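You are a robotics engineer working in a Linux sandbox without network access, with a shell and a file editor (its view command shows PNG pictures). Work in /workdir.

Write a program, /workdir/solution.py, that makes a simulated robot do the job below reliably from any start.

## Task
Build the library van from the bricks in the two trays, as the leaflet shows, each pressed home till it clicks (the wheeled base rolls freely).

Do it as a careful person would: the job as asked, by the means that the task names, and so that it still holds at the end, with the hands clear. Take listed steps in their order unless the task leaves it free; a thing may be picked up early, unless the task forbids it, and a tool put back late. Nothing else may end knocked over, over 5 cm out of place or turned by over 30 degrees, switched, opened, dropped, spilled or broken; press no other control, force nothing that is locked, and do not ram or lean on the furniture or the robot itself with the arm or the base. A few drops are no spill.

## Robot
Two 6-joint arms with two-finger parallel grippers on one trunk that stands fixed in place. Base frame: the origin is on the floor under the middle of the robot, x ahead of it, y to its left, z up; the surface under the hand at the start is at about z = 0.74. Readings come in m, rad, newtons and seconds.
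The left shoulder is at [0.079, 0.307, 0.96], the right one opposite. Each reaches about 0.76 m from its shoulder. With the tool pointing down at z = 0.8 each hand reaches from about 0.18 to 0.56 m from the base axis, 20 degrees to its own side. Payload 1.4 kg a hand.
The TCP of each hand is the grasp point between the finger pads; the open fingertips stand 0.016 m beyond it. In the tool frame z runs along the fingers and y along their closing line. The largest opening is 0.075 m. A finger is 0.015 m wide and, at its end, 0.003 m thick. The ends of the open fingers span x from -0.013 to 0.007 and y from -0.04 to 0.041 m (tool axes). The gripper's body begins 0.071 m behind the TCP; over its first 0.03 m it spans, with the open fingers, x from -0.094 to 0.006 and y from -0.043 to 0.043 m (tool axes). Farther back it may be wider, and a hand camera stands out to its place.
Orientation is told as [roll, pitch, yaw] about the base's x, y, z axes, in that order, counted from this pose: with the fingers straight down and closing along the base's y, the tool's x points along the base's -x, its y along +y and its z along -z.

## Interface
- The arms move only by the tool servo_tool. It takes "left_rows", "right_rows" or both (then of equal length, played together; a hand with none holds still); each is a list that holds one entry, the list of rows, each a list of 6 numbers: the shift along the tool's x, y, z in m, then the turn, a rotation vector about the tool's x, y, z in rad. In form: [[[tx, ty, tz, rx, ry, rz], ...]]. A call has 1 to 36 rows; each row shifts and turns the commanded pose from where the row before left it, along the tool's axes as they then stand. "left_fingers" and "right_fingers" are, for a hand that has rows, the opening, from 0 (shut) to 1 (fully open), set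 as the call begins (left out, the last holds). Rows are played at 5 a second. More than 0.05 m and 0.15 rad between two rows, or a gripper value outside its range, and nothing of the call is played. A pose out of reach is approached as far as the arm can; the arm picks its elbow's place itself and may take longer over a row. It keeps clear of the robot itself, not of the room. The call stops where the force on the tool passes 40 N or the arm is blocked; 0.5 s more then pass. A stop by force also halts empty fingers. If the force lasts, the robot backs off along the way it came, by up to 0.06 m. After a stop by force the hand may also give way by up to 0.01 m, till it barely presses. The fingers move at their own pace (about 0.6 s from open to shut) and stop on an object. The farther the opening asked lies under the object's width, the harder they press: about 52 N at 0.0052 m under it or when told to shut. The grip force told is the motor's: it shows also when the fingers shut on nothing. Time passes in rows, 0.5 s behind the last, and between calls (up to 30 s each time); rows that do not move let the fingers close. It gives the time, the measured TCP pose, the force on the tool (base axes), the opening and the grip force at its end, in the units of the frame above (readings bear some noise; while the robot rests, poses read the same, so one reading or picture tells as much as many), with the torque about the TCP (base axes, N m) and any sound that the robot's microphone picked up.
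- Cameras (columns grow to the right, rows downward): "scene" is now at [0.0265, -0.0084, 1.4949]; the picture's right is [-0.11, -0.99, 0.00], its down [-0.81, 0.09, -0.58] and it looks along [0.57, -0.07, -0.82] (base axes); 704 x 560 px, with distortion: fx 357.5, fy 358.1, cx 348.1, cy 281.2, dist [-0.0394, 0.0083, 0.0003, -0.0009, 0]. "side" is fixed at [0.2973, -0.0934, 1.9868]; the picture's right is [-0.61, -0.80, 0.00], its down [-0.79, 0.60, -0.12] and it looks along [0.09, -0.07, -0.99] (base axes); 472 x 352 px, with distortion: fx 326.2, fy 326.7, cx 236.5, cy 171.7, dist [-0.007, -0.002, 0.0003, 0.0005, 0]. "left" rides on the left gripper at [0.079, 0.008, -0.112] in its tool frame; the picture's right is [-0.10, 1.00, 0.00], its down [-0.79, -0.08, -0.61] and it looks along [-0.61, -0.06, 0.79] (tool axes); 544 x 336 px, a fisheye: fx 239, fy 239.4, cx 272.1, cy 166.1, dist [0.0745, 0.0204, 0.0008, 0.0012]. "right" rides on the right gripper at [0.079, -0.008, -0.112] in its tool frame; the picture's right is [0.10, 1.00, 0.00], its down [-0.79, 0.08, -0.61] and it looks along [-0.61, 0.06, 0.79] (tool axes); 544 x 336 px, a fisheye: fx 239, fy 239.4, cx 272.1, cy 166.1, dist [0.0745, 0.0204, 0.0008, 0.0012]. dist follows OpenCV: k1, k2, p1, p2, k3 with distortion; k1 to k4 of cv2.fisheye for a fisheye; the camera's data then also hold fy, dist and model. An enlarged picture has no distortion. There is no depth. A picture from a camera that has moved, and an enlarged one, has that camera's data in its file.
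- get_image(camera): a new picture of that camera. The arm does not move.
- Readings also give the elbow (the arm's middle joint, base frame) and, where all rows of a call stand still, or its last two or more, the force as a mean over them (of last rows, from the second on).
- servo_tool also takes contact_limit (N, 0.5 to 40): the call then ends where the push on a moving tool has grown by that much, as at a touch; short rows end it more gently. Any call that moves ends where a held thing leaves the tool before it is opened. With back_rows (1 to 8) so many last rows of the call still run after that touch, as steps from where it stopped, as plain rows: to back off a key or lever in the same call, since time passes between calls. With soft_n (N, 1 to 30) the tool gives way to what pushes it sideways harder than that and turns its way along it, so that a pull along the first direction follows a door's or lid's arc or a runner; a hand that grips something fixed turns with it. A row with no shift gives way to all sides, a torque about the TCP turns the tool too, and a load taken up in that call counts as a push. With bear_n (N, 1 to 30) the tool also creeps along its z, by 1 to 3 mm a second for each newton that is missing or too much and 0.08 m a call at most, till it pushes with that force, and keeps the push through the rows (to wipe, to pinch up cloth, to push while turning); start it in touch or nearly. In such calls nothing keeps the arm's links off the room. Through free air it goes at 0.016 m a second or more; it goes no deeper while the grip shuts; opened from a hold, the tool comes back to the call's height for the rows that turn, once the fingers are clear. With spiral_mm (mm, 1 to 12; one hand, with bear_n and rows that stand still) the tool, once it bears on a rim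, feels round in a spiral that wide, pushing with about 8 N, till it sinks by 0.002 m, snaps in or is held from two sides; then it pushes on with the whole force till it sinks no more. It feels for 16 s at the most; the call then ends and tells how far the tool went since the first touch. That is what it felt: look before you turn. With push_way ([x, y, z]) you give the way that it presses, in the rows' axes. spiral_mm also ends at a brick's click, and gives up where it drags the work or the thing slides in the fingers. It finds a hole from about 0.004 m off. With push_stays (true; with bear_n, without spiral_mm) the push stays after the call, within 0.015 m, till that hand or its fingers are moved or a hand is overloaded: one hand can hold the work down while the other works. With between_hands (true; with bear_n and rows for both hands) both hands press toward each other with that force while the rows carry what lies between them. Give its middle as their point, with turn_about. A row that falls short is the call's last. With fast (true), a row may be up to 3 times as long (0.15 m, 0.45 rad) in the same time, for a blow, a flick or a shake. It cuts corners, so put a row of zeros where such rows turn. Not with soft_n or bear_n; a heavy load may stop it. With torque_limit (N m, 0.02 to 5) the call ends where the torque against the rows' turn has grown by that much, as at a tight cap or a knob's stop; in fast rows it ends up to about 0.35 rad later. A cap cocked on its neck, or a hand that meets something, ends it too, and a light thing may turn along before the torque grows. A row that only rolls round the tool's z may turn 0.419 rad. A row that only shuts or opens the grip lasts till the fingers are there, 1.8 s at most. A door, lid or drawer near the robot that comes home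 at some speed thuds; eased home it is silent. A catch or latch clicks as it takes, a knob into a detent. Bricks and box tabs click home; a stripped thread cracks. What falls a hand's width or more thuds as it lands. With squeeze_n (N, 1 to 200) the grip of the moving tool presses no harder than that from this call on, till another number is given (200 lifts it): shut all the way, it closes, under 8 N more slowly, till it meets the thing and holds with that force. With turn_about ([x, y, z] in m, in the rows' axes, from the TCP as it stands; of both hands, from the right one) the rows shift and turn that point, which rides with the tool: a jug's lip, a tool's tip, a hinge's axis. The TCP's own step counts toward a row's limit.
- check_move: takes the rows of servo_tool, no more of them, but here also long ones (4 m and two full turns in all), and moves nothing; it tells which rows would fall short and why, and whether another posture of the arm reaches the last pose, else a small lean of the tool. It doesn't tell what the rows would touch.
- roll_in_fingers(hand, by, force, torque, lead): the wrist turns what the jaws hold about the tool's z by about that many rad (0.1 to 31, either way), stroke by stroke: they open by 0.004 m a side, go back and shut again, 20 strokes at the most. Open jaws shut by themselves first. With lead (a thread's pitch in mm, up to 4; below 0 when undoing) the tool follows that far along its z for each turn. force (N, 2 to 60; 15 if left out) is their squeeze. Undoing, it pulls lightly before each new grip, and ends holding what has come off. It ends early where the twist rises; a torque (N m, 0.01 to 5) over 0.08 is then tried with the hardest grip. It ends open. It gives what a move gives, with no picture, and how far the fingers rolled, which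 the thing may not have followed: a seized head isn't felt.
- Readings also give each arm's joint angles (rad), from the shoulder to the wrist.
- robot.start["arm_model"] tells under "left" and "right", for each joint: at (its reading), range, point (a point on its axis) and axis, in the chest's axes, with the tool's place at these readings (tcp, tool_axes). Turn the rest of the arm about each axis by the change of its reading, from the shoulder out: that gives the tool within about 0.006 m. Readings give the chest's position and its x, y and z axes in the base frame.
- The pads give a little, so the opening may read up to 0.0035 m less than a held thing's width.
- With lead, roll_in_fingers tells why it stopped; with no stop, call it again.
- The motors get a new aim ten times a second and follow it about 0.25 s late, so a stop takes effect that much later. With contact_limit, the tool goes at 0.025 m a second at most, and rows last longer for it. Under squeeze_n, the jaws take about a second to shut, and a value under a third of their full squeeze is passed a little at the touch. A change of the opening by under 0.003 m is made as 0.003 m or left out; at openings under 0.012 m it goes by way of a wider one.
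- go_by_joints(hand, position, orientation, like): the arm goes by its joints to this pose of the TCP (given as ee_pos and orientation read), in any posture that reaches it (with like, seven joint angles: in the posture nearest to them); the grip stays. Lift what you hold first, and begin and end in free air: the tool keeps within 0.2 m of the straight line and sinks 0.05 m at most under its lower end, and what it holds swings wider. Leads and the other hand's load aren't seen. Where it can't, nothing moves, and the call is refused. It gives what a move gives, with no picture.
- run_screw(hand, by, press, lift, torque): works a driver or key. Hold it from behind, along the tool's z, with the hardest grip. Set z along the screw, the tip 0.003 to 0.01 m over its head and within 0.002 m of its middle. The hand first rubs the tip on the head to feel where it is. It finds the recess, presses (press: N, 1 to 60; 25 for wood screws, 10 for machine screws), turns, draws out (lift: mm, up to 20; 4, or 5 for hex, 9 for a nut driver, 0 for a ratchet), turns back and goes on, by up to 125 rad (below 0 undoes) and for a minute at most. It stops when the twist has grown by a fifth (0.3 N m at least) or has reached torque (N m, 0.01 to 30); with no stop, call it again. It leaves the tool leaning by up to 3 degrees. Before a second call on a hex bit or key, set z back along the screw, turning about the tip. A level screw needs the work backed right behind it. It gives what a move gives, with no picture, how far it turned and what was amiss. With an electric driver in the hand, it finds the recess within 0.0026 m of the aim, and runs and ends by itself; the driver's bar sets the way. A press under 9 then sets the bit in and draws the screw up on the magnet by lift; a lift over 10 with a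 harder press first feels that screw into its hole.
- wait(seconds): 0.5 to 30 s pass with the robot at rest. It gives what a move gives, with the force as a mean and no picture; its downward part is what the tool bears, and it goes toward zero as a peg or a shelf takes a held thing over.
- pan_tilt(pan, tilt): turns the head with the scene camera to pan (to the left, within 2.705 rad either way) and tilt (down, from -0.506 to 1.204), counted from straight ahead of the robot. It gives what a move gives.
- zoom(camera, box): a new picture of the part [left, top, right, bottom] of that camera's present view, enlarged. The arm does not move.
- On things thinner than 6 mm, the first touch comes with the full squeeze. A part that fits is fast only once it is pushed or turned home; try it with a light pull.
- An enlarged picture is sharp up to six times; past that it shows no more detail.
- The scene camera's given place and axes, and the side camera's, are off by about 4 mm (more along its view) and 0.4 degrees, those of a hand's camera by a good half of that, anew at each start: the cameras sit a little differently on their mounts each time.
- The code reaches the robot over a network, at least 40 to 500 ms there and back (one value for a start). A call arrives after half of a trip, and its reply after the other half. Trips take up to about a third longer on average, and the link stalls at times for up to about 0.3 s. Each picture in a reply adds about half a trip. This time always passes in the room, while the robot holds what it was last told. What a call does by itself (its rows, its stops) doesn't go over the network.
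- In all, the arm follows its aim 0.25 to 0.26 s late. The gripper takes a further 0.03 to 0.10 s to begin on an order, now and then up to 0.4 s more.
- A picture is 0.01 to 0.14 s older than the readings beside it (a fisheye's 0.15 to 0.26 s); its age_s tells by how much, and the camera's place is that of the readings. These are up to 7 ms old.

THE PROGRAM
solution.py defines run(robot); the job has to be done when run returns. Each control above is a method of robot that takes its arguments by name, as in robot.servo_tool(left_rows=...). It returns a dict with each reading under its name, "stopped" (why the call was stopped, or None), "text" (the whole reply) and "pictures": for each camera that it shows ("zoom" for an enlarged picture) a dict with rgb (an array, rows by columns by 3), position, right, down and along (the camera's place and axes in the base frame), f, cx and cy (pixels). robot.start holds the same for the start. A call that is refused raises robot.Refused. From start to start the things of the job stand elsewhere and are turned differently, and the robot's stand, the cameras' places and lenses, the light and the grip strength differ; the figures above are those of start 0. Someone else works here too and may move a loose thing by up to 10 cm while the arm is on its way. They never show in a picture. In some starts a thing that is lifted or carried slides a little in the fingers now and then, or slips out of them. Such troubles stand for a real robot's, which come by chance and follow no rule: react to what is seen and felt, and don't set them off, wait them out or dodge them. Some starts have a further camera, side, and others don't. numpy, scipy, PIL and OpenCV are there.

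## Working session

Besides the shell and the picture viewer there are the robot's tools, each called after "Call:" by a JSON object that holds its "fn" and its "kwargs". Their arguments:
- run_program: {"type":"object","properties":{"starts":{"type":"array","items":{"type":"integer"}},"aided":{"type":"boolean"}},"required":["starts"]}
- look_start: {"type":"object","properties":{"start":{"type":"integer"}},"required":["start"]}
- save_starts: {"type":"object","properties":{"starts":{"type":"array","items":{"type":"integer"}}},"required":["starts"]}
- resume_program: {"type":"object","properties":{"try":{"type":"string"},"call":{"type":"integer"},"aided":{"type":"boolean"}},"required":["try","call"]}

Start 0 reads:
time: 0.0
left_ee_pos: [0.2969, 0.4002, 0.9711]
left_orientation: [0.002, 0.019, 0.009]
left_contact_force: [-0.1, 0.1, 0.1]
left_torque: [0.0, 0.02, 0.0]
left_grip_width: 0.075
left_grasp_force: 0.1
left_joint angles: [-0.339, 0.117, 0.0, 1.742, 1.302, 1.58, -0.33]
left_elbow: [0.1079, 0.3171, 1.2221]
right_ee_pos: [0.3052, -0.2541, 1.0016]
right_orientation: [-0.012, -0.004, 0.003]
right_contact_force: [-0.1, -0.2, -0.7]
right_torque: [-0.01, 0.0, -0.01]
right_grip_width: 0.075
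right_grasp_force: 0.2
right_joint angles: [0.166, 0.08, 0.0, 1.655, 1.405, 1.583, 0.161]
right_elbow: [0.1011, -0.2929, 1.2229]
chest position: [-0.0001, 0.0, 0.9601]
chest axes: [[1.0, 0.0, 0.0], [0.0, 1.0, 0.0], [0.0, 0.0, 1.0]]
head pan, tilt: [-0.115, 0.956]
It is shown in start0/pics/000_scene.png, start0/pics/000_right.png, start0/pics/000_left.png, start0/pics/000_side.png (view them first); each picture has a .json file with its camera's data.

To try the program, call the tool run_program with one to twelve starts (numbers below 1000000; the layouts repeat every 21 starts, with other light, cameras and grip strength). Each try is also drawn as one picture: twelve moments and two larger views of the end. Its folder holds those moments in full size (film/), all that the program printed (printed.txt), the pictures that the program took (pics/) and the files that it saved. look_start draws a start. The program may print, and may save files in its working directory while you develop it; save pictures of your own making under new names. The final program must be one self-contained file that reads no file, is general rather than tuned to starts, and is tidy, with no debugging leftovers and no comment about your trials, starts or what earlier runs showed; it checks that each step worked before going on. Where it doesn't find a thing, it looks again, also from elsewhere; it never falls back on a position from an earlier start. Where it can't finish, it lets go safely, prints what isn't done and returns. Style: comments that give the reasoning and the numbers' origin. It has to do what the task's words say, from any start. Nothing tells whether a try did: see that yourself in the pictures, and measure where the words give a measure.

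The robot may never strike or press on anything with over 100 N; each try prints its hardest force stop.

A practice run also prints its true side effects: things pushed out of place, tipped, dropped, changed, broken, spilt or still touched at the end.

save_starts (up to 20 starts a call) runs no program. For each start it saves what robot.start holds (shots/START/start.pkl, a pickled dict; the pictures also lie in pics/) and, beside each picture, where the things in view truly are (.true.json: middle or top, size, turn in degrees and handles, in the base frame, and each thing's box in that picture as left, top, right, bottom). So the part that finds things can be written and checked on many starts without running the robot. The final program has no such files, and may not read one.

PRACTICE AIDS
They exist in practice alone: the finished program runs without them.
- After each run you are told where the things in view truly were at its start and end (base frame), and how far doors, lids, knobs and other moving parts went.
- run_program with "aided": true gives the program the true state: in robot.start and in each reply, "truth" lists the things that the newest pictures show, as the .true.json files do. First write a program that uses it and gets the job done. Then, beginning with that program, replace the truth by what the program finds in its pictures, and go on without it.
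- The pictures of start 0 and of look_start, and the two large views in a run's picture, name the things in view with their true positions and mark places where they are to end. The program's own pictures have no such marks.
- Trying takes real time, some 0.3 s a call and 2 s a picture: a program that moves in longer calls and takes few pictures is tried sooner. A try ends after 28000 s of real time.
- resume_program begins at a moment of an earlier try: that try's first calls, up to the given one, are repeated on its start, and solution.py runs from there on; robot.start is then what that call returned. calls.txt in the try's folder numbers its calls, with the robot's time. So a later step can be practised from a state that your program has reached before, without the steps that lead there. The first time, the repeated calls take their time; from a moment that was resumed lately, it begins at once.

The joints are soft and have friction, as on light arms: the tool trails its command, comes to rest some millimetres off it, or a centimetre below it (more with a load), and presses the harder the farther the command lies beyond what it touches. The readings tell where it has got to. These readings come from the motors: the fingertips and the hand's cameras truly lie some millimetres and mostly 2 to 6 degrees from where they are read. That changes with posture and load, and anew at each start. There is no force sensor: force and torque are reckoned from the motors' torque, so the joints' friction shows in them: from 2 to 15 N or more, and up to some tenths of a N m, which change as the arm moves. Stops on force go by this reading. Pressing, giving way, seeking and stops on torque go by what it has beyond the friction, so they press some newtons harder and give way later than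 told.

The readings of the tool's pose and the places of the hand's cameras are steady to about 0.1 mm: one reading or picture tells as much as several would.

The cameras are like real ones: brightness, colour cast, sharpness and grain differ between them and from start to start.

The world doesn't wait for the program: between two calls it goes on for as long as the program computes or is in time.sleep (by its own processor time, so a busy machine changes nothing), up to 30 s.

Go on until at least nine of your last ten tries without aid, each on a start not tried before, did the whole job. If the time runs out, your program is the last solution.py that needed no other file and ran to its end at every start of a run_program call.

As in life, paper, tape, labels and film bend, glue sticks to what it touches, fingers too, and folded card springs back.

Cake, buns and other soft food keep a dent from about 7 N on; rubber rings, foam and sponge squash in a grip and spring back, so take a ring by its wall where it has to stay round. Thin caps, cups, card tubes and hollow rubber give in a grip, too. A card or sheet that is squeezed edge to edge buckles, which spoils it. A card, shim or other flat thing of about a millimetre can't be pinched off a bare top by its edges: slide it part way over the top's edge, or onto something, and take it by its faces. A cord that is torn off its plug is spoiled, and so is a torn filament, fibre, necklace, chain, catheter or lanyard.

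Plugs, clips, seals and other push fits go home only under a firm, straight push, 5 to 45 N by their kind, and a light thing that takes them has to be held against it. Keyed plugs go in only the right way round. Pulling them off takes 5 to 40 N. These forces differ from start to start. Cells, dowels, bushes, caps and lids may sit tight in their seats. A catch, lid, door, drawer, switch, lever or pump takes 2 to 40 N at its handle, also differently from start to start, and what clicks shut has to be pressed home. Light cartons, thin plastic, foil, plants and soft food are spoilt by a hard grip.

```bash
cd /workdir; ls -laR . | head -50; for f in start0/pics/*.json; do echo $f; cat $f; echo; done; nproc; free -g; python3 -c "import sys,numpy,scipy,cv2,PIL; print(sys.version,numpy.__version__,scipy.__version__,cv2.__version__,PIL.__version__)"; pip list 2>/dev/null
```

```text
.:
total 16
drwxr-xr-x  4 agent agent 4096 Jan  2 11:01 .
drwxr-xr-x 22 root  root  4096 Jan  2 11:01 ..
drwxr-xr-x  2 agent agent 4096 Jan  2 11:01 pics
drwxr-xr-x  3 agent agent 4096 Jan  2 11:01 start0

./pics:
total 8
drwxr-xr-x 2 agent agent 4096 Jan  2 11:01 .
drwxr-xr-x 4 agent agent 4096 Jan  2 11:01 ..

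./start0:
total 12
drwxr-xr-x 3 agent agent 4096 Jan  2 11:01 .
drwxr-xr-x 4 agent agent 4096 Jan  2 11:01 ..
drwxr-xr-x 2 agent agent 4096 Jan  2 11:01 pics

./start0/pics:
total 1408
drwxr-xr-x 2 agent agent   4096 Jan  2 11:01 .
drwxr-xr-x 3 agent agent   4096 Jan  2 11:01 ..
-rw-r--r-- 1 agent agent    270 Jan  1  1970 000_left.json
-rw-r--r-- 1 agent agent 315856 Jan  1  1970 000_left.png
-rw-r--r-- 1 agent agent    274 Jan  1  1970 000_right.json
-rw-r--r-- 1 agent agent 267086 Jan  1  1970 000_right.png
-rw-r--r-- 1 agent agent    279 Jan  1  1970 000_scene.json
-rw-r--r-- 1 agent agent 543268 Jan  1  1970 000_scene.png
-rw-r--r-- 1 agent agent    275 Jan  1  1970 000_side.json
-rw-r--r-- 1 agent agent 282269 Jan  1  1970 000_side.png
start0/pics/000_left.json
{"position": [0.2187, 0.4066, 1.0843], "right": [0.0895, 0.9959, 0.0], "down": [0.8002, -0.0719, 0.5953], "along": [0.593, -0.0533, -0.8035], "f": 239.0, "cx": 272.1, "cy": 166.1, "fy": 239.4, "dist": [0.0745, 0.0204, 0.0008, 0.0012], "model": "fisheye", "age_s": 0.232}
start0/pics/000_right.json
{"position": [0.2267, -0.2602, 1.1138], "right": [-0.1006, 0.9949, -0.012], "down": [0.7856, 0.0869, 0.6126], "along": [0.6105, 0.0522, -0.7904], "f": 239.0, "cx": 272.1, "cy": 166.1, "fy": 239.4, "dist": [0.0745, 0.0204, 0.0008, 0.0012], "model": "fisheye", "age_s": 0.218}
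start0/pics/000_scene.json
{"position": [0.0265, -0.0084, 1.4949], "right": [-0.1143, -0.9934, 0.0], "down": [-0.8117, 0.0934, -0.5765], "along": [0.5727, -0.0659, -0.8171], "f": 357.5, "cx": 348.1, "cy": 281.2, "fy": 358.1, "dist": [-0.0394, 0.0083, 0.0003, -0.0009, 0], "model": "radial", "age_s": 0.026}
start0/pics/000_side.json
{"position": [0.2973, -0.0934, 1.9868], "right": [-0.6062, -0.7953, 0.0], "down": [-0.7898, 0.602, -0.1179], "along": [0.0937, -0.0714, -0.993], "f": 326.2, "cx": 236.5, "cy": 171.7, "fy": 326.7, "dist": [-0.007, -0.002, 0.0003, 0.0005, 0], "model": "radial", "age_s": 0.103}
2
               total        used        free      shared  buff/cache   available
Mem:               3           0           3           0           0           3
Swap:              0           0           0
3.13.15 (main, Aug  5 2026, 12:25:43) [GCC 15.3.0] 2.3.5 1.16.1 4.12.0 12.3.0
```

View /workdir/start0/pics/000_scene.png

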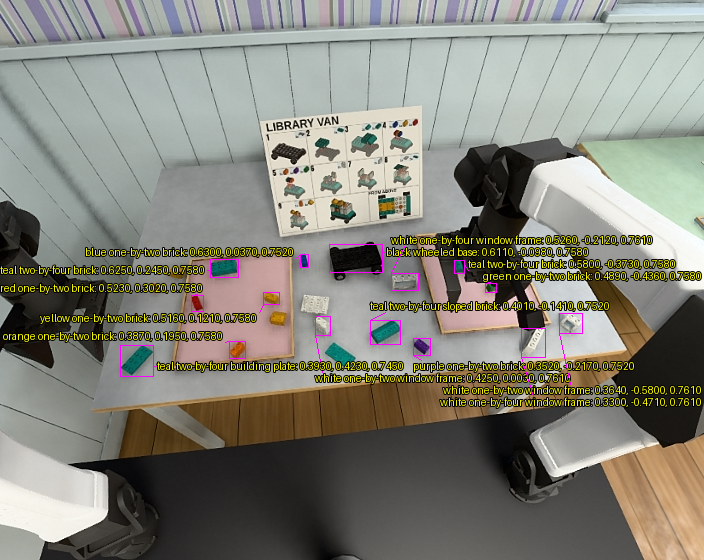

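View /workdir/start0/pics/000_right.png

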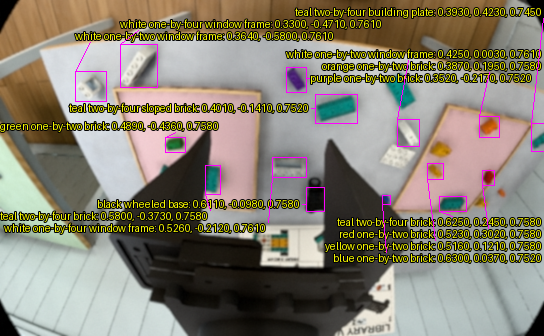

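View /workdir/start0/pics/000_left.png

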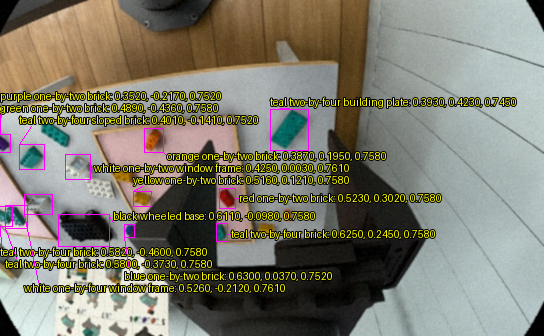

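View /workdir/start0/pics/000_side.png

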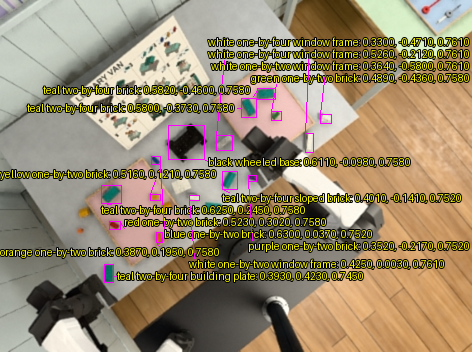

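Call:
{"fn": "save_starts", "kwargs": {"starts": [0,1,2,3,4,5,6,7,8,9,10,11,12,13,14,15,16,17,18,19]}}

```text
shots/0: start.pkl, pics/000_scene.true.json, pics/000_right.true.json, pics/000_left.true.json, pics/000_side.true.json
shots/1: start.pkl, pics/000_scene.true.json, pics/000_right.true.json, pics/000_left.true.json, pics/000_side.true.json
shots/2: start.pkl, pics/000_scene.true.json, pics/000_right.true.json, pics/000_left.true.json, pics/000_side.true.json
shots/3: start.pkl, pics/000_scene.true.json, pics/000_right.true.json, pics/000_left.true.json, pics/000_side.true.json
shots/4: start.pkl, pics/000_scene.true.json, pics/000_right.true.json, pics/000_left.true.json, pics/000_side.true.json
shots/5: start.pkl, pics/000_scene.true.json, pics/000_right.true.json, pics/000_left.true.json, pics/000_side.true.json
shots/6: start.pkl, pics/000_scene.true.json, pics/000_right.true.json, pics/000_left.true.json, pics/000_side.true.json
shots/7: start.pkl, pics/000_scene.true.json, pics/000_right.true.json, pics/000_left.true.json, pics/000_side.true.json
shots/8: start.pkl, pics/000_scene.true.json, pics/000_right.true.json, pics/000_left.true.json, pics/000_side.true.json
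shots/9: start.pkl, pics/000_scene.true.json, pics/000_right.true.json, pics/000_left.true.json, pics/000_side.true.json
shots/10: start.pkl, pics/000_scene.true.json, pics/000_right.true.json, pics/000_left.true.json, pics/000_side.true.json
shots/11: start.pkl, pics/000_scene.true.json, pics/000_right.true.json, pics/000_left.true.json, pics/000_side.true.json
shots/12: start.pkl, pics/000_scene.true.json, pics/000_right.true.json, pics/000_left.true.json, pics/000_side.true.json
shots/13: start.pkl, pics/000_scene.true.json, pics/000_right.true.json, pics/000_left.true.json, pics/000_side.true.json
shots/14: start.pkl, pics/000_scene.true.json, pics/000_right.true.json, pics/000_left.true.json, pics/000_side.true.json
shots/15: start.pkl, pics/000_scene.true.json, pics/000_right.true.json, pics/000_left.true.json, pics/000_side.true.json
shots/16: start.pkl, pics/000_scene.true.json, pics/000_right.true.json, pics/000_left.true.json, pics/000_side.true.json
shots/17: start.pkl, pics/000_scene.true.json, pics/000_right.true.json, pics/000_left.true.json, pics/000_side.true.json
shots/18: start.pkl, pics/000_scene.true.json, pics/000_right.true.json, pics/000_left.true.json, pics/000_side.true.json
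shots/19: start.pkl, pics/000_scene.true.json, pics/000_right.true.json, pics/000_left.true.json, pics/000_side.true.json
```

```bash
cd /workdir; ls -R shots | head -40; cat shots/0/pics/*scene.true.json; python3 -c "
import pickle
d=pickle.load(open('shots/0/start.pkl','rb'))
for k,v in d.items():
    if k!='pictures': print(k,':',v)
for k,v in d['pictures'].items(): print(k,{a:b for a,b in v.items() if a!='rgb'})
"
```

```text
shots:
0
1
10
11
12
13
14
15
16
17
18
19
2
3
4
5
6
7
8
9

shots/0:
pics
start.pkl

shots/0/pics:
000_left.json
000_left.png
000_left.true.json
000_right.json
000_right.png
000_right.true.json
000_scene.json
000_scene.png
000_scene.true.json
000_side.json
000_side.png
000_side.true.json

{"time_s": 0.0, "things": [{"name": "black wheeled base", "centre": [0.611, -0.098, 0.758], "size": [0.128, 0.09, 0.036], "yaw": 94.0, "tilt": 0, "foot_top_z": [0.74, 0.776], "box": [329, 244, 382, 272]}, {"name": "teal two-by-four brick", "centre": [0.582, -0.46, 0.758], "size": [0.064, 0.032, 0.023], "yaw": 59.0, "tilt": 0, "foot_top_z": [0.746, 0.769]}, {"name": "teal two-by-four brick", "centre": [0.58, -0.373, 0.758], "size": [0.064, 0.032, 0.023], "yaw": -9.0, "tilt": 0, "foot_top_z": [0.746, 0.769], "box": [454, 260, 464, 273]}, {"name": "teal two-by-four brick", "centre": [0.625, 0.245, 0.758], "size": [0.064, 0.032, 0.023], "yaw": -83.0, "tilt": 0, "foot_top_z": [0.746, 0.769], "box": [210, 259, 238, 277]}, {"name": "teal two-by-four sloped brick", "centre": [0.401, -0.141, 0.752], "size": [0.032, 0.064, 0.023], "yaw": 25.0, "tilt": 0, "foot_top_z": [0.74, 0.763], "box": [370, 320, 400, 344]}, {"name": "red one-by-two brick", "centre": [0.523, 0.302, 0.758], "size": [0.032, 0.016, 0.023], "yaw": -158.0, "tilt": 0, "foot_top_z": [0.746, 0.769], "box": [191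, 295, 203, 311]}, {"name": "yellow one-by-two brick", "centre": [0.516, 0.121, 0.758], "size": [0.032, 0.016, 0.023], "yaw": 61.0, "tilt": 0, "foot_top_z": [0.746, 0.769], "box": [263, 292, 279, 304]}, {"name": "blue one-by-two brick", "centre": [0.63, 0.037, 0.752], "size": [0.032, 0.016, 0.023], "yaw": -172.0, "tilt": 0, "foot_top_z": [0.74, 0.763], "box": [300, 254, 308, 267]}, {"name": "green one-by-two brick", "centre": [0.489, -0.436, 0.758], "size": [0.032, 0.016, 0.023], "yaw": 102.0, "tilt": 0, "foot_top_z": [0.746, 0.769], "box": [485, 283, 496, 292]}, {"name": "purple one-by-two brick", "centre": [0.352, -0.217, 0.752], "size": [0.032, 0.016, 0.023], "yaw": -141.0, "tilt": 0, "foot_top_z": [0.74, 0.763], "box": [413, 338, 430, 355]}, {"name": "orange one-by-two brick", "centre": [0.387, 0.195, 0.758], "size": [0.032, 0.016, 0.023], "yaw": -40.0, "tilt": 0, "foot_top_z": [0.746, 0.769], "box": [229, 341, 245, 358]}, {"name": "white one-by-two window frame", "centre": [0.425, 0.003, 0.761], "size": [0.032, 0.016, 0.043], "yaw": 48.0, "tilt": 0, "foot_top_z": [0.74, 0.783], "box": [315, 316, 330, 335]}, {"name": "white one-by-two window frame", "centre": [0.364, -0.58, 0.761], "size": [0.032, 0.016, 0.043], "yaw": 34.0, "tilt": 0, "foot_top_z": [0.74, 0.783], "box": [559, 313, 582, 333]}, {"name": "white one-by-four window frame", "centre": [0.526, -0.212, 0.761], "size": [0.064, 0.016, 0.043], "yaw": 90.0, "tilt": 0, "foot_top_z": [0.74, 0.783], "box": [391, 273, 418, 290]}, {"name": "white one-by-four window frame", "centre": [0.33, -0.471, 0.761], "size": [0.064, 0.016, 0.043], "yaw": -45.0, "tilt": 0, "foot_top_z": [0.74, 0.783], "box": [521, 328, 545, 357]}, {"name": "teal two-by-four building plate", "centre": [0.393, 0.423, 0.745], "size": [0.064, 0.032,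 0.011], "yaw": 144.0, "tilt": 0, "foot_top_z": [0.74, 0.751], "box": [120, 345, 153, 376]}]}stopped : None
text : time: 0.0
left_ee_pos: [0.2969, 0.4002, 0.9711]
left_orientation: [0.002, 0.019, 0.009]
left_contact_force: [-0.1, 0.1, 0.1]
left_torque: [0.0, 0.02, 0.0]
left_grip_width: 0.075
left_grasp_force: 0.1
left_joint angles: [-0.339, 0.117, 0.0, 1.742, 1.302, 1.58, -0.33]
left_elbow: [0.1079, 0.3171, 1.2221]
right_ee_pos: [0.3052, -0.2541, 1.0016]
right_orientation: [-0.012, -0.004, 0.003]
right_contact_force: [-0.1, -0.2, -0.7]
right_torque: [-0.01, 0.0, -0.01]
right_grip_width: 0.075
right_grasp_force: 0.2
right_joint angles: [0.166, 0.08, 0.0, 1.655, 1.405, 1.583, 0.161]
right_elbow: [0.1011, -0.2929, 1.2229]
chest position: [-0.0001, 0.0, 0.9601]
chest axes: [[1.0, 0.0, 0.0], [0.0, 1.0, 0.0], [0.0, 0.0, 1.0]]
head pan, tilt: [-0.115, 0.956]
time : 0.0
left_ee_pos : [0.2969, 0.4002, 0.9711]
left_orientation : [0.002, 0.019, 0.009]
left_contact_force : [-0.1, 0.1, 0.1]
left_torque : [0.0, 0.02, 0.0]
left_grip_width : 0.075
left_grasp_force : 0.1
left_joint angles : [-0.339, 0.117, 0.0, 1.742, 1.302, 1.58, -0.33]
left_elbow : [0.1079, 0.3171, 1.2221]
right_ee_pos : [0.3052, -0.2541, 1.0016]
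right_orientation : [-0.012, -0.004, 0.003]
right_contact_force : [-0.1, -0.2, -0.7]
right_torque : [-0.01, 0.0, -0.01]
right_grip_width : 0.075
right_grasp_force : 0.2
right_joint angles : [0.166, 0.08, 0.0, 1.655, 1.405, 1.583, 0.161]
right_elbow : [0.1011, -0.2929, 1.2229]
chest position : [-0.0001, 0.0, 0.9601]
chest axes : [[1.0, 0.0, 0.0], [0.0, 1.0, 0.0], [0.0, 0.0, 1.0]]
head pan, tilt : [-0.115, 0.956]
arm_model : {'left': {'at': [-0.33859, 0.11624, 0.0, 1.74149, 1.30184, 1.5797, -0.32987], 'range': [[-2.58309, 3.01942], [-1.53589, 2.05949], [0.0, 0.0], [0.03491, 3.05433], [-1.53589, 1.53589], [0.03491, 3.10669], [-2.05949, 2.05949]], 'point': [[0.06, 0.3, -0.0409], [0.0789, 0.3066, 0.0], [0.0789, 0.3066, 0.0], [0.1078, 0.3168, 0.2622], [0.3454, 0.4005, 0.2504], [0.3814, 0.4132, 0.1757], [0.3434, 0.4002, 0.1411]], 'axis': [[0.0, 0.0, -1.0], [-0.3322, 0.9432, 0.0], [0.0, 0.0, 0.0], [-0.3322, 0.9432, 0.0], [-0.3322, 0.9432, 0.0], [0.9431, 0.3322, -0.018], [0.0199, -0.0023, 0.9998]], 'slides': [False, False, False, False, False, False, False], 'tcp': [0.2968, 0.4001, 0.011], 'tool_axes': [[-0.9998, -0.0087, 0.0199], [-0.0086, 1.0, 0.0025], [-0.0199, 0.0023, -0.9998]]}, 'right': {'at': [0.16493, 0.08081, 0.0, 1.65527, 1.40464, 1.58249, 0.16109], 'range': [[-2.58309, 3.01942], [-1.53589, 2.05949], [0.0, 0.0], [0.03491, 3.05433], [-1.53589, 1.53589], [0.03491, 3.10669], [-2.05949, 2.05949]], 'point': [[0.06, -0.3, -0.0409], [0.0797, -0.2967, 0.0], [0.0797, -0.2967, 0.0], [0.1007, -0.2932, 0.2631], [0.3488, -0.2519, 0.282], [0.3879, -0.2454, 0.2081], [0.349, -0.2523, 0.1727]], 'axis': [[0.0, 0.0, 1.0], [-0.1642, 0.9864, 0.0], [0.0, 0.0, 0.0], [-0.1642, 0.9864, 0.0], [-0.1642, 0.9864, 0.0], [-0.9864, -0.1642, -0.0008], [0.0027, -0.0114, -0.9999]], 'slides': [False, False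, False, False, False, False, False], 'tcp': [0.3054, -0.254, 0.0416], 'tool_axes': [[-1.0, -0.0039, -0.0027], [-0.0039, 0.9999, -0.0114], [0.0027, -0.0114, -0.9999]]}}
scene {'position': array([ 0.0265, -0.0084,  1.4949]), 'right': array([-0.1143, -0.9934,  0.    ]), 'down': array([-0.8117,  0.0934, -0.5765]), 'along': array([ 0.5727, -0.0659, -0.8171]), 'f': 357.5, 'cx': 348.1, 'cy': 281.2, 'fy': 358.1, 'dist': array([-0.0394,  0.0083,  0.0003, -0.0009,  0.    ]), 'model': 'radial', 'age_s': 0.026}
right {'position': array([ 0.2267, -0.2602,  1.1138]), 'right': array([-0.1006,  0.9949, -0.012 ]), 'down': array([0.7856, 0.0869, 0.6126]), 'along': array([ 0.6105,  0.0522, -0.7904]), 'f': 239.0, 'cx': 272.1, 'cy': 166.1, 'fy': 239.4, 'dist': array([0.0745, 0.0204, 0.0008, 0.0012]), 'model': 'fisheye', 'age_s': 0.218}
left {'position': array([0.2187, 0.4066, 1.0843]), 'right': array([0.0895, 0.9959, 0.    ]), 'down': array([ 0.8002, -0.0719,  0.5953]), 'along': array([ 0.593 , -0.0533, -0.8035]), 'f': 239.0, 'cx': 272.1, 'cy': 166.1, 'fy': 239.4, 'dist': array([0.0745, 0.0204, 0.0008, 0.0012]), 'model': 'fisheye', 'age_s': 0.232}
side {'position': array([ 0.2973, -0.0934,  1.9868]), 'right': array([-0.6062, -0.7953,  0.    ]), 'down': array([-0.7898,  0.602 , -0.1179]), 'along': array([ 0.0937, -0.0714, -0.993 ]), 'f': 326.2, 'cx': 236.5, 'cy': 171.7, 'fy': 326.7, 'dist': array([-0.007 , -0.002 ,  0.0003,  0.0005,  0.    ]), 'model': 'radial', 'age_s': 0.103}
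```

```bash
cd /workdir; mkdir -p dev; cat > dev/mont.py <<'E'
import sys,cv2,numpy as np
def mont(ims,cols,out,scale=1.0):
    ims=[cv2.imread(i) if isinstance(i,str) else i for i in ims]
    if scale!=1: ims=[cv2.resize(i,None,fx=scale,fy=scale,interpolation=cv2.INTER_CUBIC if scale>1 else cv2.INTER_AREA) for i in ims]
    h=max(i.shape[0] for i in ims);w=max(i.shape[1] for i in ims)
    rows=(len(ims)+cols-1)//cols
    M=np.zeros((rows*h,cols*w,3),np.uint8)
    for k,i in enumerate(ims):
        M[k//cols*h:k//cols*h+i.shape[0],k%cols*w:k%cols*w+i.shape[1]]=i
    cv2.imwrite(out,M)
if __name__=='__main__':
    mont(sys.argv[4:],int(sys.argv[2]),sys.argv[1],float(sys.argv[3]))
E
python3 - <<'E'
import sys; sys.path.insert(0,'dev')
from mont import *
ims=[cv2.imread(f'shots/{i}/pics/000_scene.png')[60:440] for i in range(20)]
mont(ims[:9],3,'dev/m1.png',0.9); mont(ims[9:18],3,'dev/m2.png',0.9)
E
cat > solution.py <<'E'
import numpy as np
def run(robot):
    r=robot.zoom(camera='scene',box=[250,95,440,245])
    print(r['text']); print({k:v for k,v in r['pictures']['zoom'].items() if k!='rgb'}, r['pictures']['zoom']['rgb'].shape)
    for b in ([255,115,345,185],[335,105,425,175],[262,170,352,240],[340,165,430,235],[365,185,425,230],[320,190,372,230],[315,232,395,290],[290,285,410,375]):
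        r=robot.zoom(camera='scene',box=b)
        print({k:v for k,v in r['pictures']['zoom'].items() if k!='rgb'}, r['pictures']['zoom']['rgb'].shape)
    print(robot.start.get('truth'))
    r=robot.zoom(camera='right',box=[250,60,400,200])
    print({k:v for k,v in r['pictures']['zoom'].items() if k!='rgb'}, r['pictures']['zoom']['rgb'].shape)
    print(r.keys(), r['text'], r.get('truth'))
E
```

```text
(no output)
```

View /workdir/dev/m1.png

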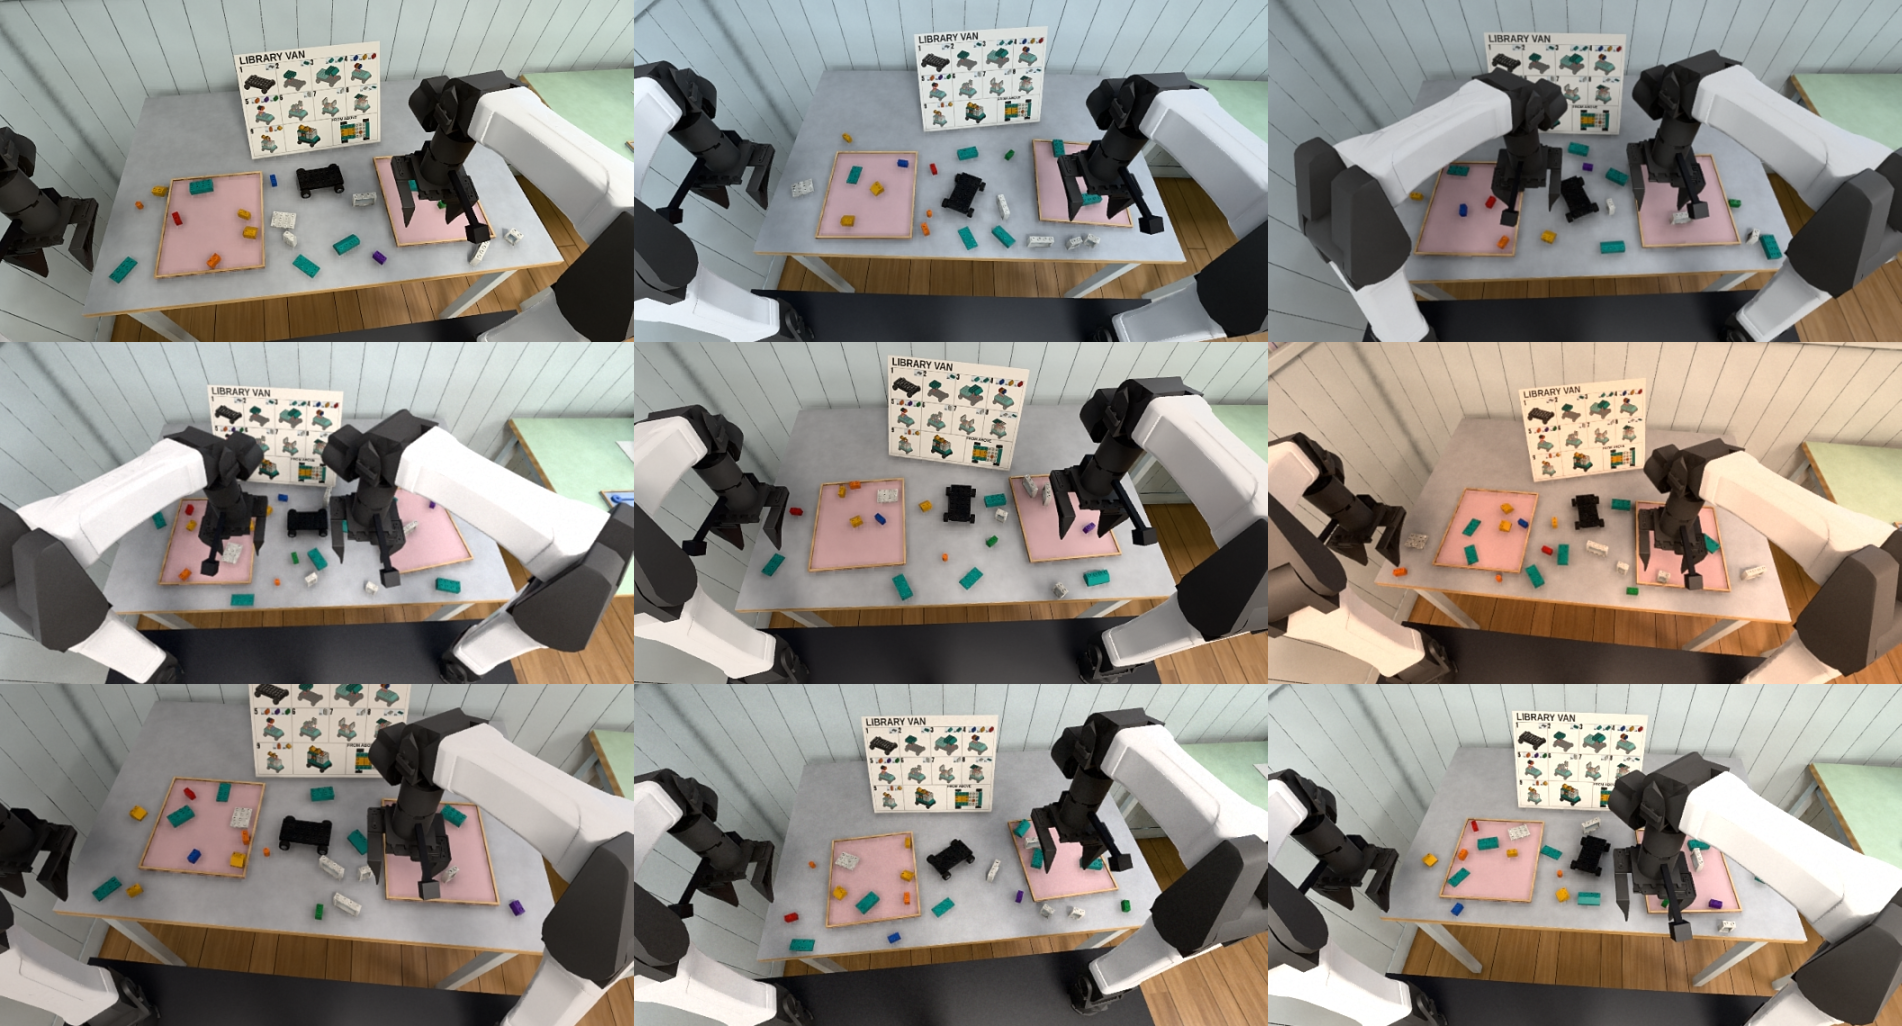

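Call:
{"fn": "run_program", "kwargs": {"starts": [0], "aided": true}}

```text
start 0: the program ran to its end; ended at 6 s after 10 calls; force stops 0; side effects: none; picture: runs/002_start0/film.png
truly, at the start (base frame, m): black wheeled base middle [0.611, -0.098, 0.758], turned 94.0 degrees; teal two-by-four brick middle [0.582, -0.46, 0.758], turned 59.0 degrees; teal two-by-four brick middle [0.58, -0.373, 0.758], turned -9.0 degrees; teal two-by-four brick middle [0.625, 0.245, 0.758], turned -83.0 degrees; teal two-by-four sloped brick middle [0.401, -0.141, 0.752], turned 25.0 degrees; red one-by-two brick middle [0.523, 0.302, 0.758], turned -158.0 degrees; yellow one-by-two brick middle [0.516, 0.121, 0.758], turned 61.0 degrees; blue one-by-two brick middle [0.63, 0.037, 0.752], turned -172.0 degrees; green one-by-two brick middle [0.489, -0.436, 0.758], turned 102.0 degrees; purple one-by-two brick middle [0.352, -0.217, 0.752], turned -141.0 degrees; orange one-by-two brick middle [0.387, 0.195, 0.758], turned -40.0 degrees; white one-by-two window frame middle [0.425, 0.003, 0.761], turned 48.0 degrees; white one-by-two window frame middle [0.364, -0.58, 0.761], turned 34.0 degrees; white one-by-four window frame middle [0.526, -0.212, 0.761], turned 90.0 degrees; white one-by-four window frame middle [0.33, -0.471, 0.761], turned -45.0 degrees; teal two-by-four building plate middle [0.393, 0.423, 0.745], turned 144.0 degrees
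truly, at the end (base frame, m): black wheeled base middle [0.611, -0.098, 0.758], turned 94.0 degrees; teal two-by-four brick middle [0.582, -0.46, 0.758], turned 59.0 degrees; teal two-by-four brick middle [0.58, -0.373, 0.758], turned -9.0 degrees; teal two-by-four brick middle [0.625, 0.245, 0.758], turned -83.0 degrees; teal two-by-four sloped brick middle [0.401, -0.141, 0.752], turned 25.0 degrees; red one-by-two brick middle [0.523, 0.302, 0.758], turned -158.0 degrees; yellow one-by-two brick middle [0.516, 0.121, 0.758], turned 61.0 degrees; blue one-by-two brick middle [0.63, 0.037, 0.752], turned -172.0 degrees; green one-by-two brick middle [0.489, -0.436, 0.758], turned 102.0 degrees; purple one-by-two brick middle [0.352, -0.217, 0.752], turned -141.0 degrees; orange one-by-two brick middle [0.387, 0.195, 0.758], turned -40.0 degrees; white one-by-two window frame middle [0.425, 0.003, 0.761], turned 48.0 degrees; white one-by-two window frame middle [0.364, -0.58, 0.761], turned 34.0 degrees; white one-by-four window frame middle [0.526, -0.212, 0.761], turned 90.0 degrees; white one-by-four window frame middle [0.33, -0.471, 0.761], turned -45.0 degrees; teal two-by-four building plate middle [0.393, 0.423, 0.745], turned 144.0 degrees
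lack wheeled base', 'centre': [0.611, -0.098, 0.758], 'size': [0.128, 0.09, 0.036], 'yaw': 94.0, 'tilt': 0, 'foot_top_z': [0.74, 0.776]}, {'name': 'teal two-by-four brick', 'centre': [0.582, -0.46, 0.758], 'size': [0.064, 0.032, 0.023], 'yaw': 59.0, 'tilt': 0, 'foot_top_z': [0.746, 0.769]}, {'name': 'teal two-by-four brick', 'centre': [0.58, -0.373, 0.758], 'size': [0.064, 0.032, 0.023], 'yaw': -9.0, 'tilt': 0, 'foot_top_z': [0.746, 0.769]}, {'name': 'teal two-by-four brick', 'centre': [0.625, 0.245, 0.758], 'size': [0.064, 0.032, 0.023], 'yaw': -83.0, 'tilt': 0, 'foot_top_z': [0.746, 0.769]}, {'name': 'teal two-by-four sloped brick', 'centre': [0.401, -0.141, 0.752], 'size': [0.032, 0.064, 0.023], 'yaw': 25.0, 'tilt': 0, 'foot_top_z': [0.74, 0.763]}, {'name': 'red one-by-two brick', 'centre': [0.523, 0.302, 0.758], 'size': [0.032, 0.016, 0.023], 'yaw': -158.0, 'tilt': 0, 'foot_top_z': [0.746, 0.769]}, {'name': 'yellow one-by-two brick', 'centre': [0.516, 0.121, 0.758], 'size': [0.032, 0.016, 0.023], 'yaw': 61.0, 'tilt': 0, 'foot_top_z': [0.746, 0.769]}, {'name': 'blue one-by-two brick', 'centre': [0.63, 0.037, 0.752], 'size': [0.032, 0.016, 0.023], 'yaw': -172.0, 'tilt': 0, 'foot_top_z': [0.74, 0.763]}, {'name': 'green one-by-two brick', 'centre': [0.489, -0.436, 0.758], 'size': [0.032, 0.016, 0.023], 'yaw': 102.0, 'tilt': 0, 'foot_top_z': [0.746, 0.769]}, {'name': 'purple one-by-two brick', 'centre': [0.352, -0.217, 0.752], 'size': [0.032, 0.016, 0.023], 'yaw': -141.0, 'tilt': 0, 'foot_top_z': [0.74, 0.763]}, {'name': 'orange one-by-two brick', 'centre': [0.387, 0.195, 0.758], 'size': [0.032, 0.016, 0.023], 'yaw': -40.0, 'tilt': 0, 'foot_top_z': [0.746, 0.769]}, {'name': 'white one-by-two window frame', 'centre': [0.425, 0.003, 0.761], 'size': [0.032, 0.016, 0.043], 'yaw':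 48.0, 'tilt': 0, 'foot_top_z': [0.74, 0.783]}, {'name': 'white one-by-two window frame', 'centre': [0.364, -0.58, 0.761], 'size': [0.032, 0.016, 0.043], 'yaw': 34.0, 'tilt': 0, 'foot_top_z': [0.74, 0.783]}, {'name': 'white one-by-four window frame', 'centre': [0.526, -0.212, 0.761], 'size': [0.064, 0.016, 0.043], 'yaw': 90.0, 'tilt': 0, 'foot_top_z': [0.74, 0.783]}, {'name': 'white one-by-four window frame', 'centre': [0.33, -0.471, 0.761], 'size': [0.064, 0.016, 0.043], 'yaw': -45.0, 'tilt': 0, 'foot_top_z': [0.74, 0.783]}, {'name': 'teal two-by-four building plate', 'centre': [0.393, 0.423, 0.745], 'size': [0.064, 0.032, 0.011], 'yaw': 144.0, 'tilt': 0, 'foot_top_z': [0.74, 0.751]}]
```

```bash
cd /workdir; ls -R runs | head -60; cut -c1-600 runs/002_start0/printed.txt | head -50; cat runs/002_start0/calls.txt
```

```text
runs:
002_start0

runs/002_start0:
calls.txt
film
film.png
pics
printed.txt
solution.py

runs/002_start0/film:
00_0s.png
01_0s.png
02_0s.png
03_5s.png
04_5s.png
05_5s.png
06_5s.png
07_5s.png
08_5s.png
09_6s.png
10_6s.png
11_6s.png

runs/002_start0/pics:
000_left.json
000_left.png
000_right.json
000_right.png
000_scene.json
000_scene.png
000_side.json
000_side.png
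001_zoom.json
001_zoom.png
002_zoom.json
002_zoom.png
003_zoom.json
003_zoom.png
004_zoom.json
004_zoom.png
005_zoom.json
005_zoom.png
006_zoom.json
006_zoom.png
007_zoom.json
007_zoom.png
008_zoom.json
008_zoom.png
009_zoom.json
009_zoom.png
010_zoom.json
010_zoom.png
3.66 times; it has an f, cx and cy of its own
{'position': array([ 0.0265, -0.0084,  1.4949]), 'right': array([-0.1143, -0.9934,  0.    ]), 'down': array([-0.8117,  0.0934, -0.5765]), 'along': array([ 0.5727, -0.0659, -0.8171]), 'f': 1307.6, 'cx': 362.7, 'cy': 692.2, 'age_s': 0.015} (563, 704, 3)
{'position': array([ 0.0265, -0.0084,  1.4949]), 'right': array([-0.1143, -0.9934,  0.    ]), 'down': array([-0.8117,  0.0934, -0.5765]), 'along': array([ 0.5727, -0.0659, -0.8171]), 'f': 2769.6, 'cx': 727.8, 'cy': 1304.2, 'age_s': 0.03} (563, 704, 3)
{'position': array([ 0.0265, -0.0084,  1.4949]), 'right': array([-0.1143, -0.9934,  0.    ]), 'down': array([-0.8117,  0.0934, -0.5765]), 'along': array([ 0.5727, -0.0659, -0.8171]), 'f': 2764.4, 'cx': 101.5, 'cy': 1381.0, 'age_s': 0.024} (563, 704, 3)
{'position': array([ 0.0265, -0.0084,  1.4949]), 'right': array([-0.1143, -0.9934,  0.    ]), 'down': array([-0.8117,  0.0934, -0.5765]), 'along': array([ 0.5727, -0.0659, -0.8171]), 'f': 2780.2, 'cx': 673.2, 'cy': 875.7, 'age_s': 0.012} (563, 704, 3)
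{'position': array([ 0.0265, -0.0084,  1.4949]), 'right': array([-0.1143, -0.9934,  0.    ]), 'down': array([-0.8117,  0.0934, -0.5765]), 'along': array([ 0.5727, -0.0659, -0.8171]), 'f': 2777.5, 'cx': 62.6, 'cy': 914.5, 'age_s': 0.037} (563, 704, 3)
{'position': array([ 0.0265, -0.0084,  1.4949]), 'right': array([-0.1143, -0.9934,  0.    ]), 'down': array([-0.8117,  0.0934, -0.5765]), 'along': array([ 0.5727, -0.0659, -0.8171]), 'f': 4168.2, 'cx': -197.4, 'cy': 1142.7, 'age_s': 0.028} (563, 704, 3)
{'position': array([ 0.0265, -0.0084,  1.4949]), 'right': array([-0.1143, -0.9934,  0.    ]), 'down': array([-0.8117,  0.0934, -0.5765]), 'along': array([ 0.5727, -0.0659, -0.8171]), 'f': 4827.4, 'cx': 380.3, 'cy': 1243.6, 'age_s': 0.043} (563, 704, 3)
{'position': array([ 0.0265, -0.0084,  1.4949]), 'right': array([-0.1143, -0.9934,  0.    ]), 'down': array([-0.8117,  0.0934, -0.5765]), 'along': array([ 0.5727, -0.0659, -0.8171]), 'f': 3140.7, 'cx': 291.2, 'cy': 459.2, 'age_s': 0.038} (563, 704, 3)
{'position': array([ 0.0265, -0.0084,  1.4949]), 'right': array([-0.1143, -0.9934,  0.    ]), 'down': array([-0.8117,  0.0934, -0.5765]), 'along': array([ 0.5727, -0.0659, -0.8171]), 'f': 2090.1, 'cx': 340.4, 'cy': -4.2, 'age_s': 0.032} (563, 704, 3)
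[{'name': 'black wheeled base', 'centre': [0.611, -0.098, 0.758], 'size': [0.128, 0.09, 0.036], 'yaw': 94.0, 'tilt': 0, 'foot_top_z': [0.74, 0.776]}, {'name': 'teal two-by-four brick', 'centre': [0.582, -0.46, 0.758], 'size': [0.064, 0.032, 0.023], 'yaw': 59.0, 'tilt': 0, 'foot_top_z': [0.746, 0.769]}, {'name': 'teal two-by-four brick', 'centre': [0.58, -0.373, 0.758], 'size': [0.064, 0.032, 0.023], 'yaw': -9.0, 'tilt': 0, 'foot_top_z': [0.746, 0.769]}, {'name': 'teal two-by-four brick', 'centre': [0.625, 0.245, 0.758], 'size': [0.064, 0.032, 0.023], 'yaw': -83.0, 'tilt': 0, 'foot_top_z': [0.7
{'position': array([ 0.2267, -0.2603,  1.1138]), 'right': array([-0.0999,  0.995 , -0.0123]), 'down': array([0.7856, 0.0865, 0.6127]), 'along': array([ 0.6107,  0.0516, -0.7903]), 'f': 769.1, 'cx': 74.7, 'cy': 407.1, 'age_s': 0.229} (544, 544, 3)
dict_keys(['stopped', 'text', '3.22 times; it has an f, cx and cy of its own', 'truth', 'pictures']) 3.22 times; it has an f, cx and cy of its own [{'name': 'black wheeled base', 'centre': [0.611, -0.098, 0.758], 'size': [0.128, 0.09, 0.036], 'yaw': 94.0, 'tilt': 0, 'foot_top_z': [0.74, 0.776]}, {'name': 'teal two-by-four brick', 'centre': [0.582, -0.46, 0.758], 'size': [0.064, 0.032, 0.023], 'yaw': 59.0, 'tilt': 0, 'foot_top_z': [0.746, 0.769]}, {'name': 'teal two-by-four brick', 'centre': [0.58, -0.373, 0.758], 'size': [0.064, 0.032, 0.023], 'yaw': -9.0, 'tilt': 0, 'foot_top_z': [0.746, 0.76
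1 0.2 s zoom
2 0.7 s zoom
3 1.3 s zoom
4 1.9 s zoom
5 2.4 s zoom
6 3.0 s zoom
7 3.5 s zoom
8 4.1 s zoom
9 4.7 s zoom
10 5.2 s zoom
```

View /workdir/runs/002_start0/film.png

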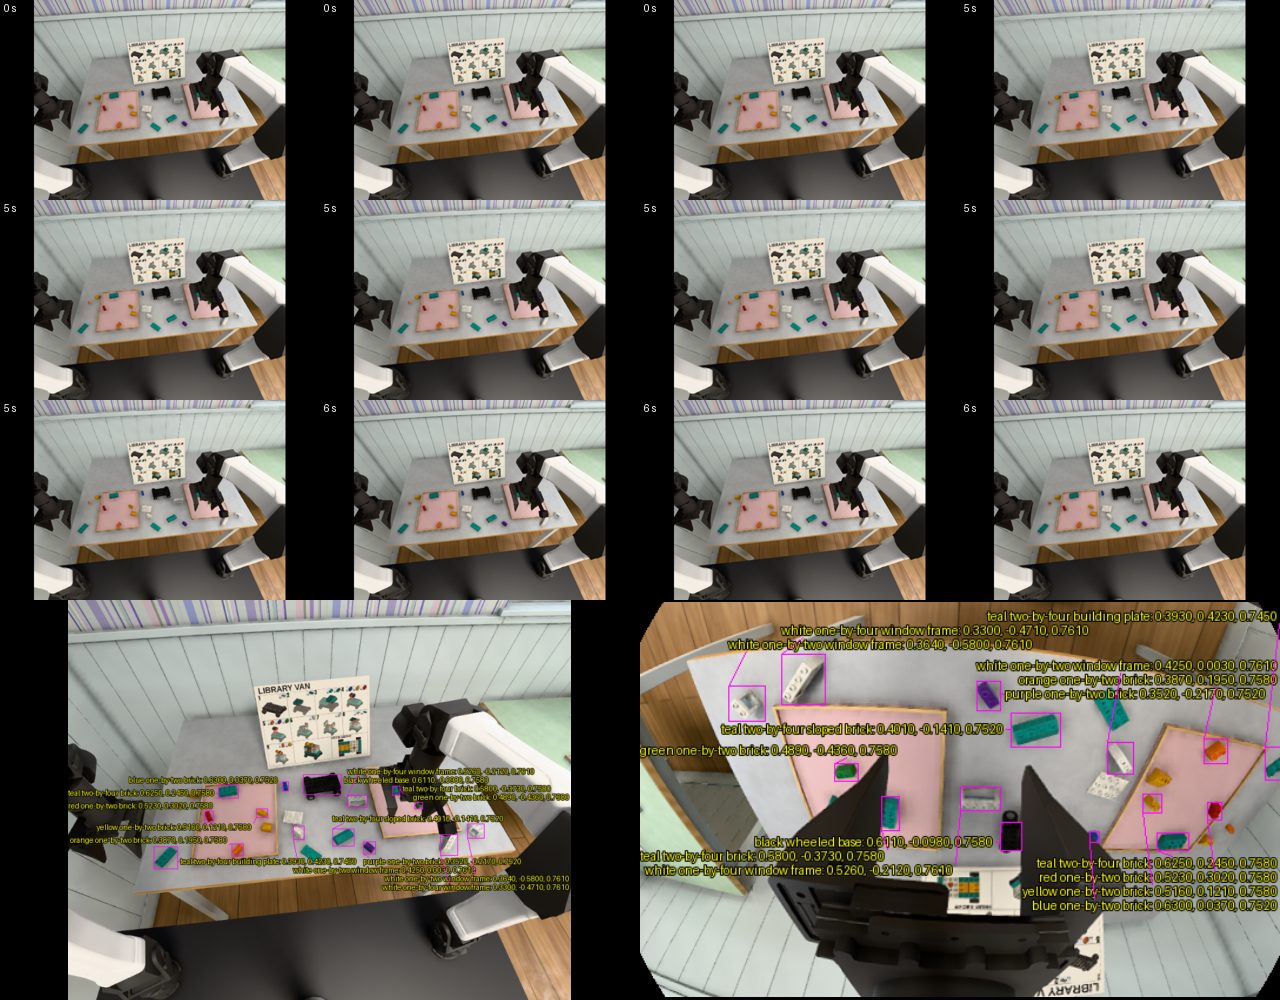

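```bash
cd /workdir; python3 dev/mont.py dev/m1.png 2 1 runs/002_start0/pics/00{2,3,4,5}_zoom.png; python3 dev/mont.py dev/m2.png 2 1 runs/002_start0/pics/00{6,7,8,9}_zoom.png
```

```text
(no output)
```

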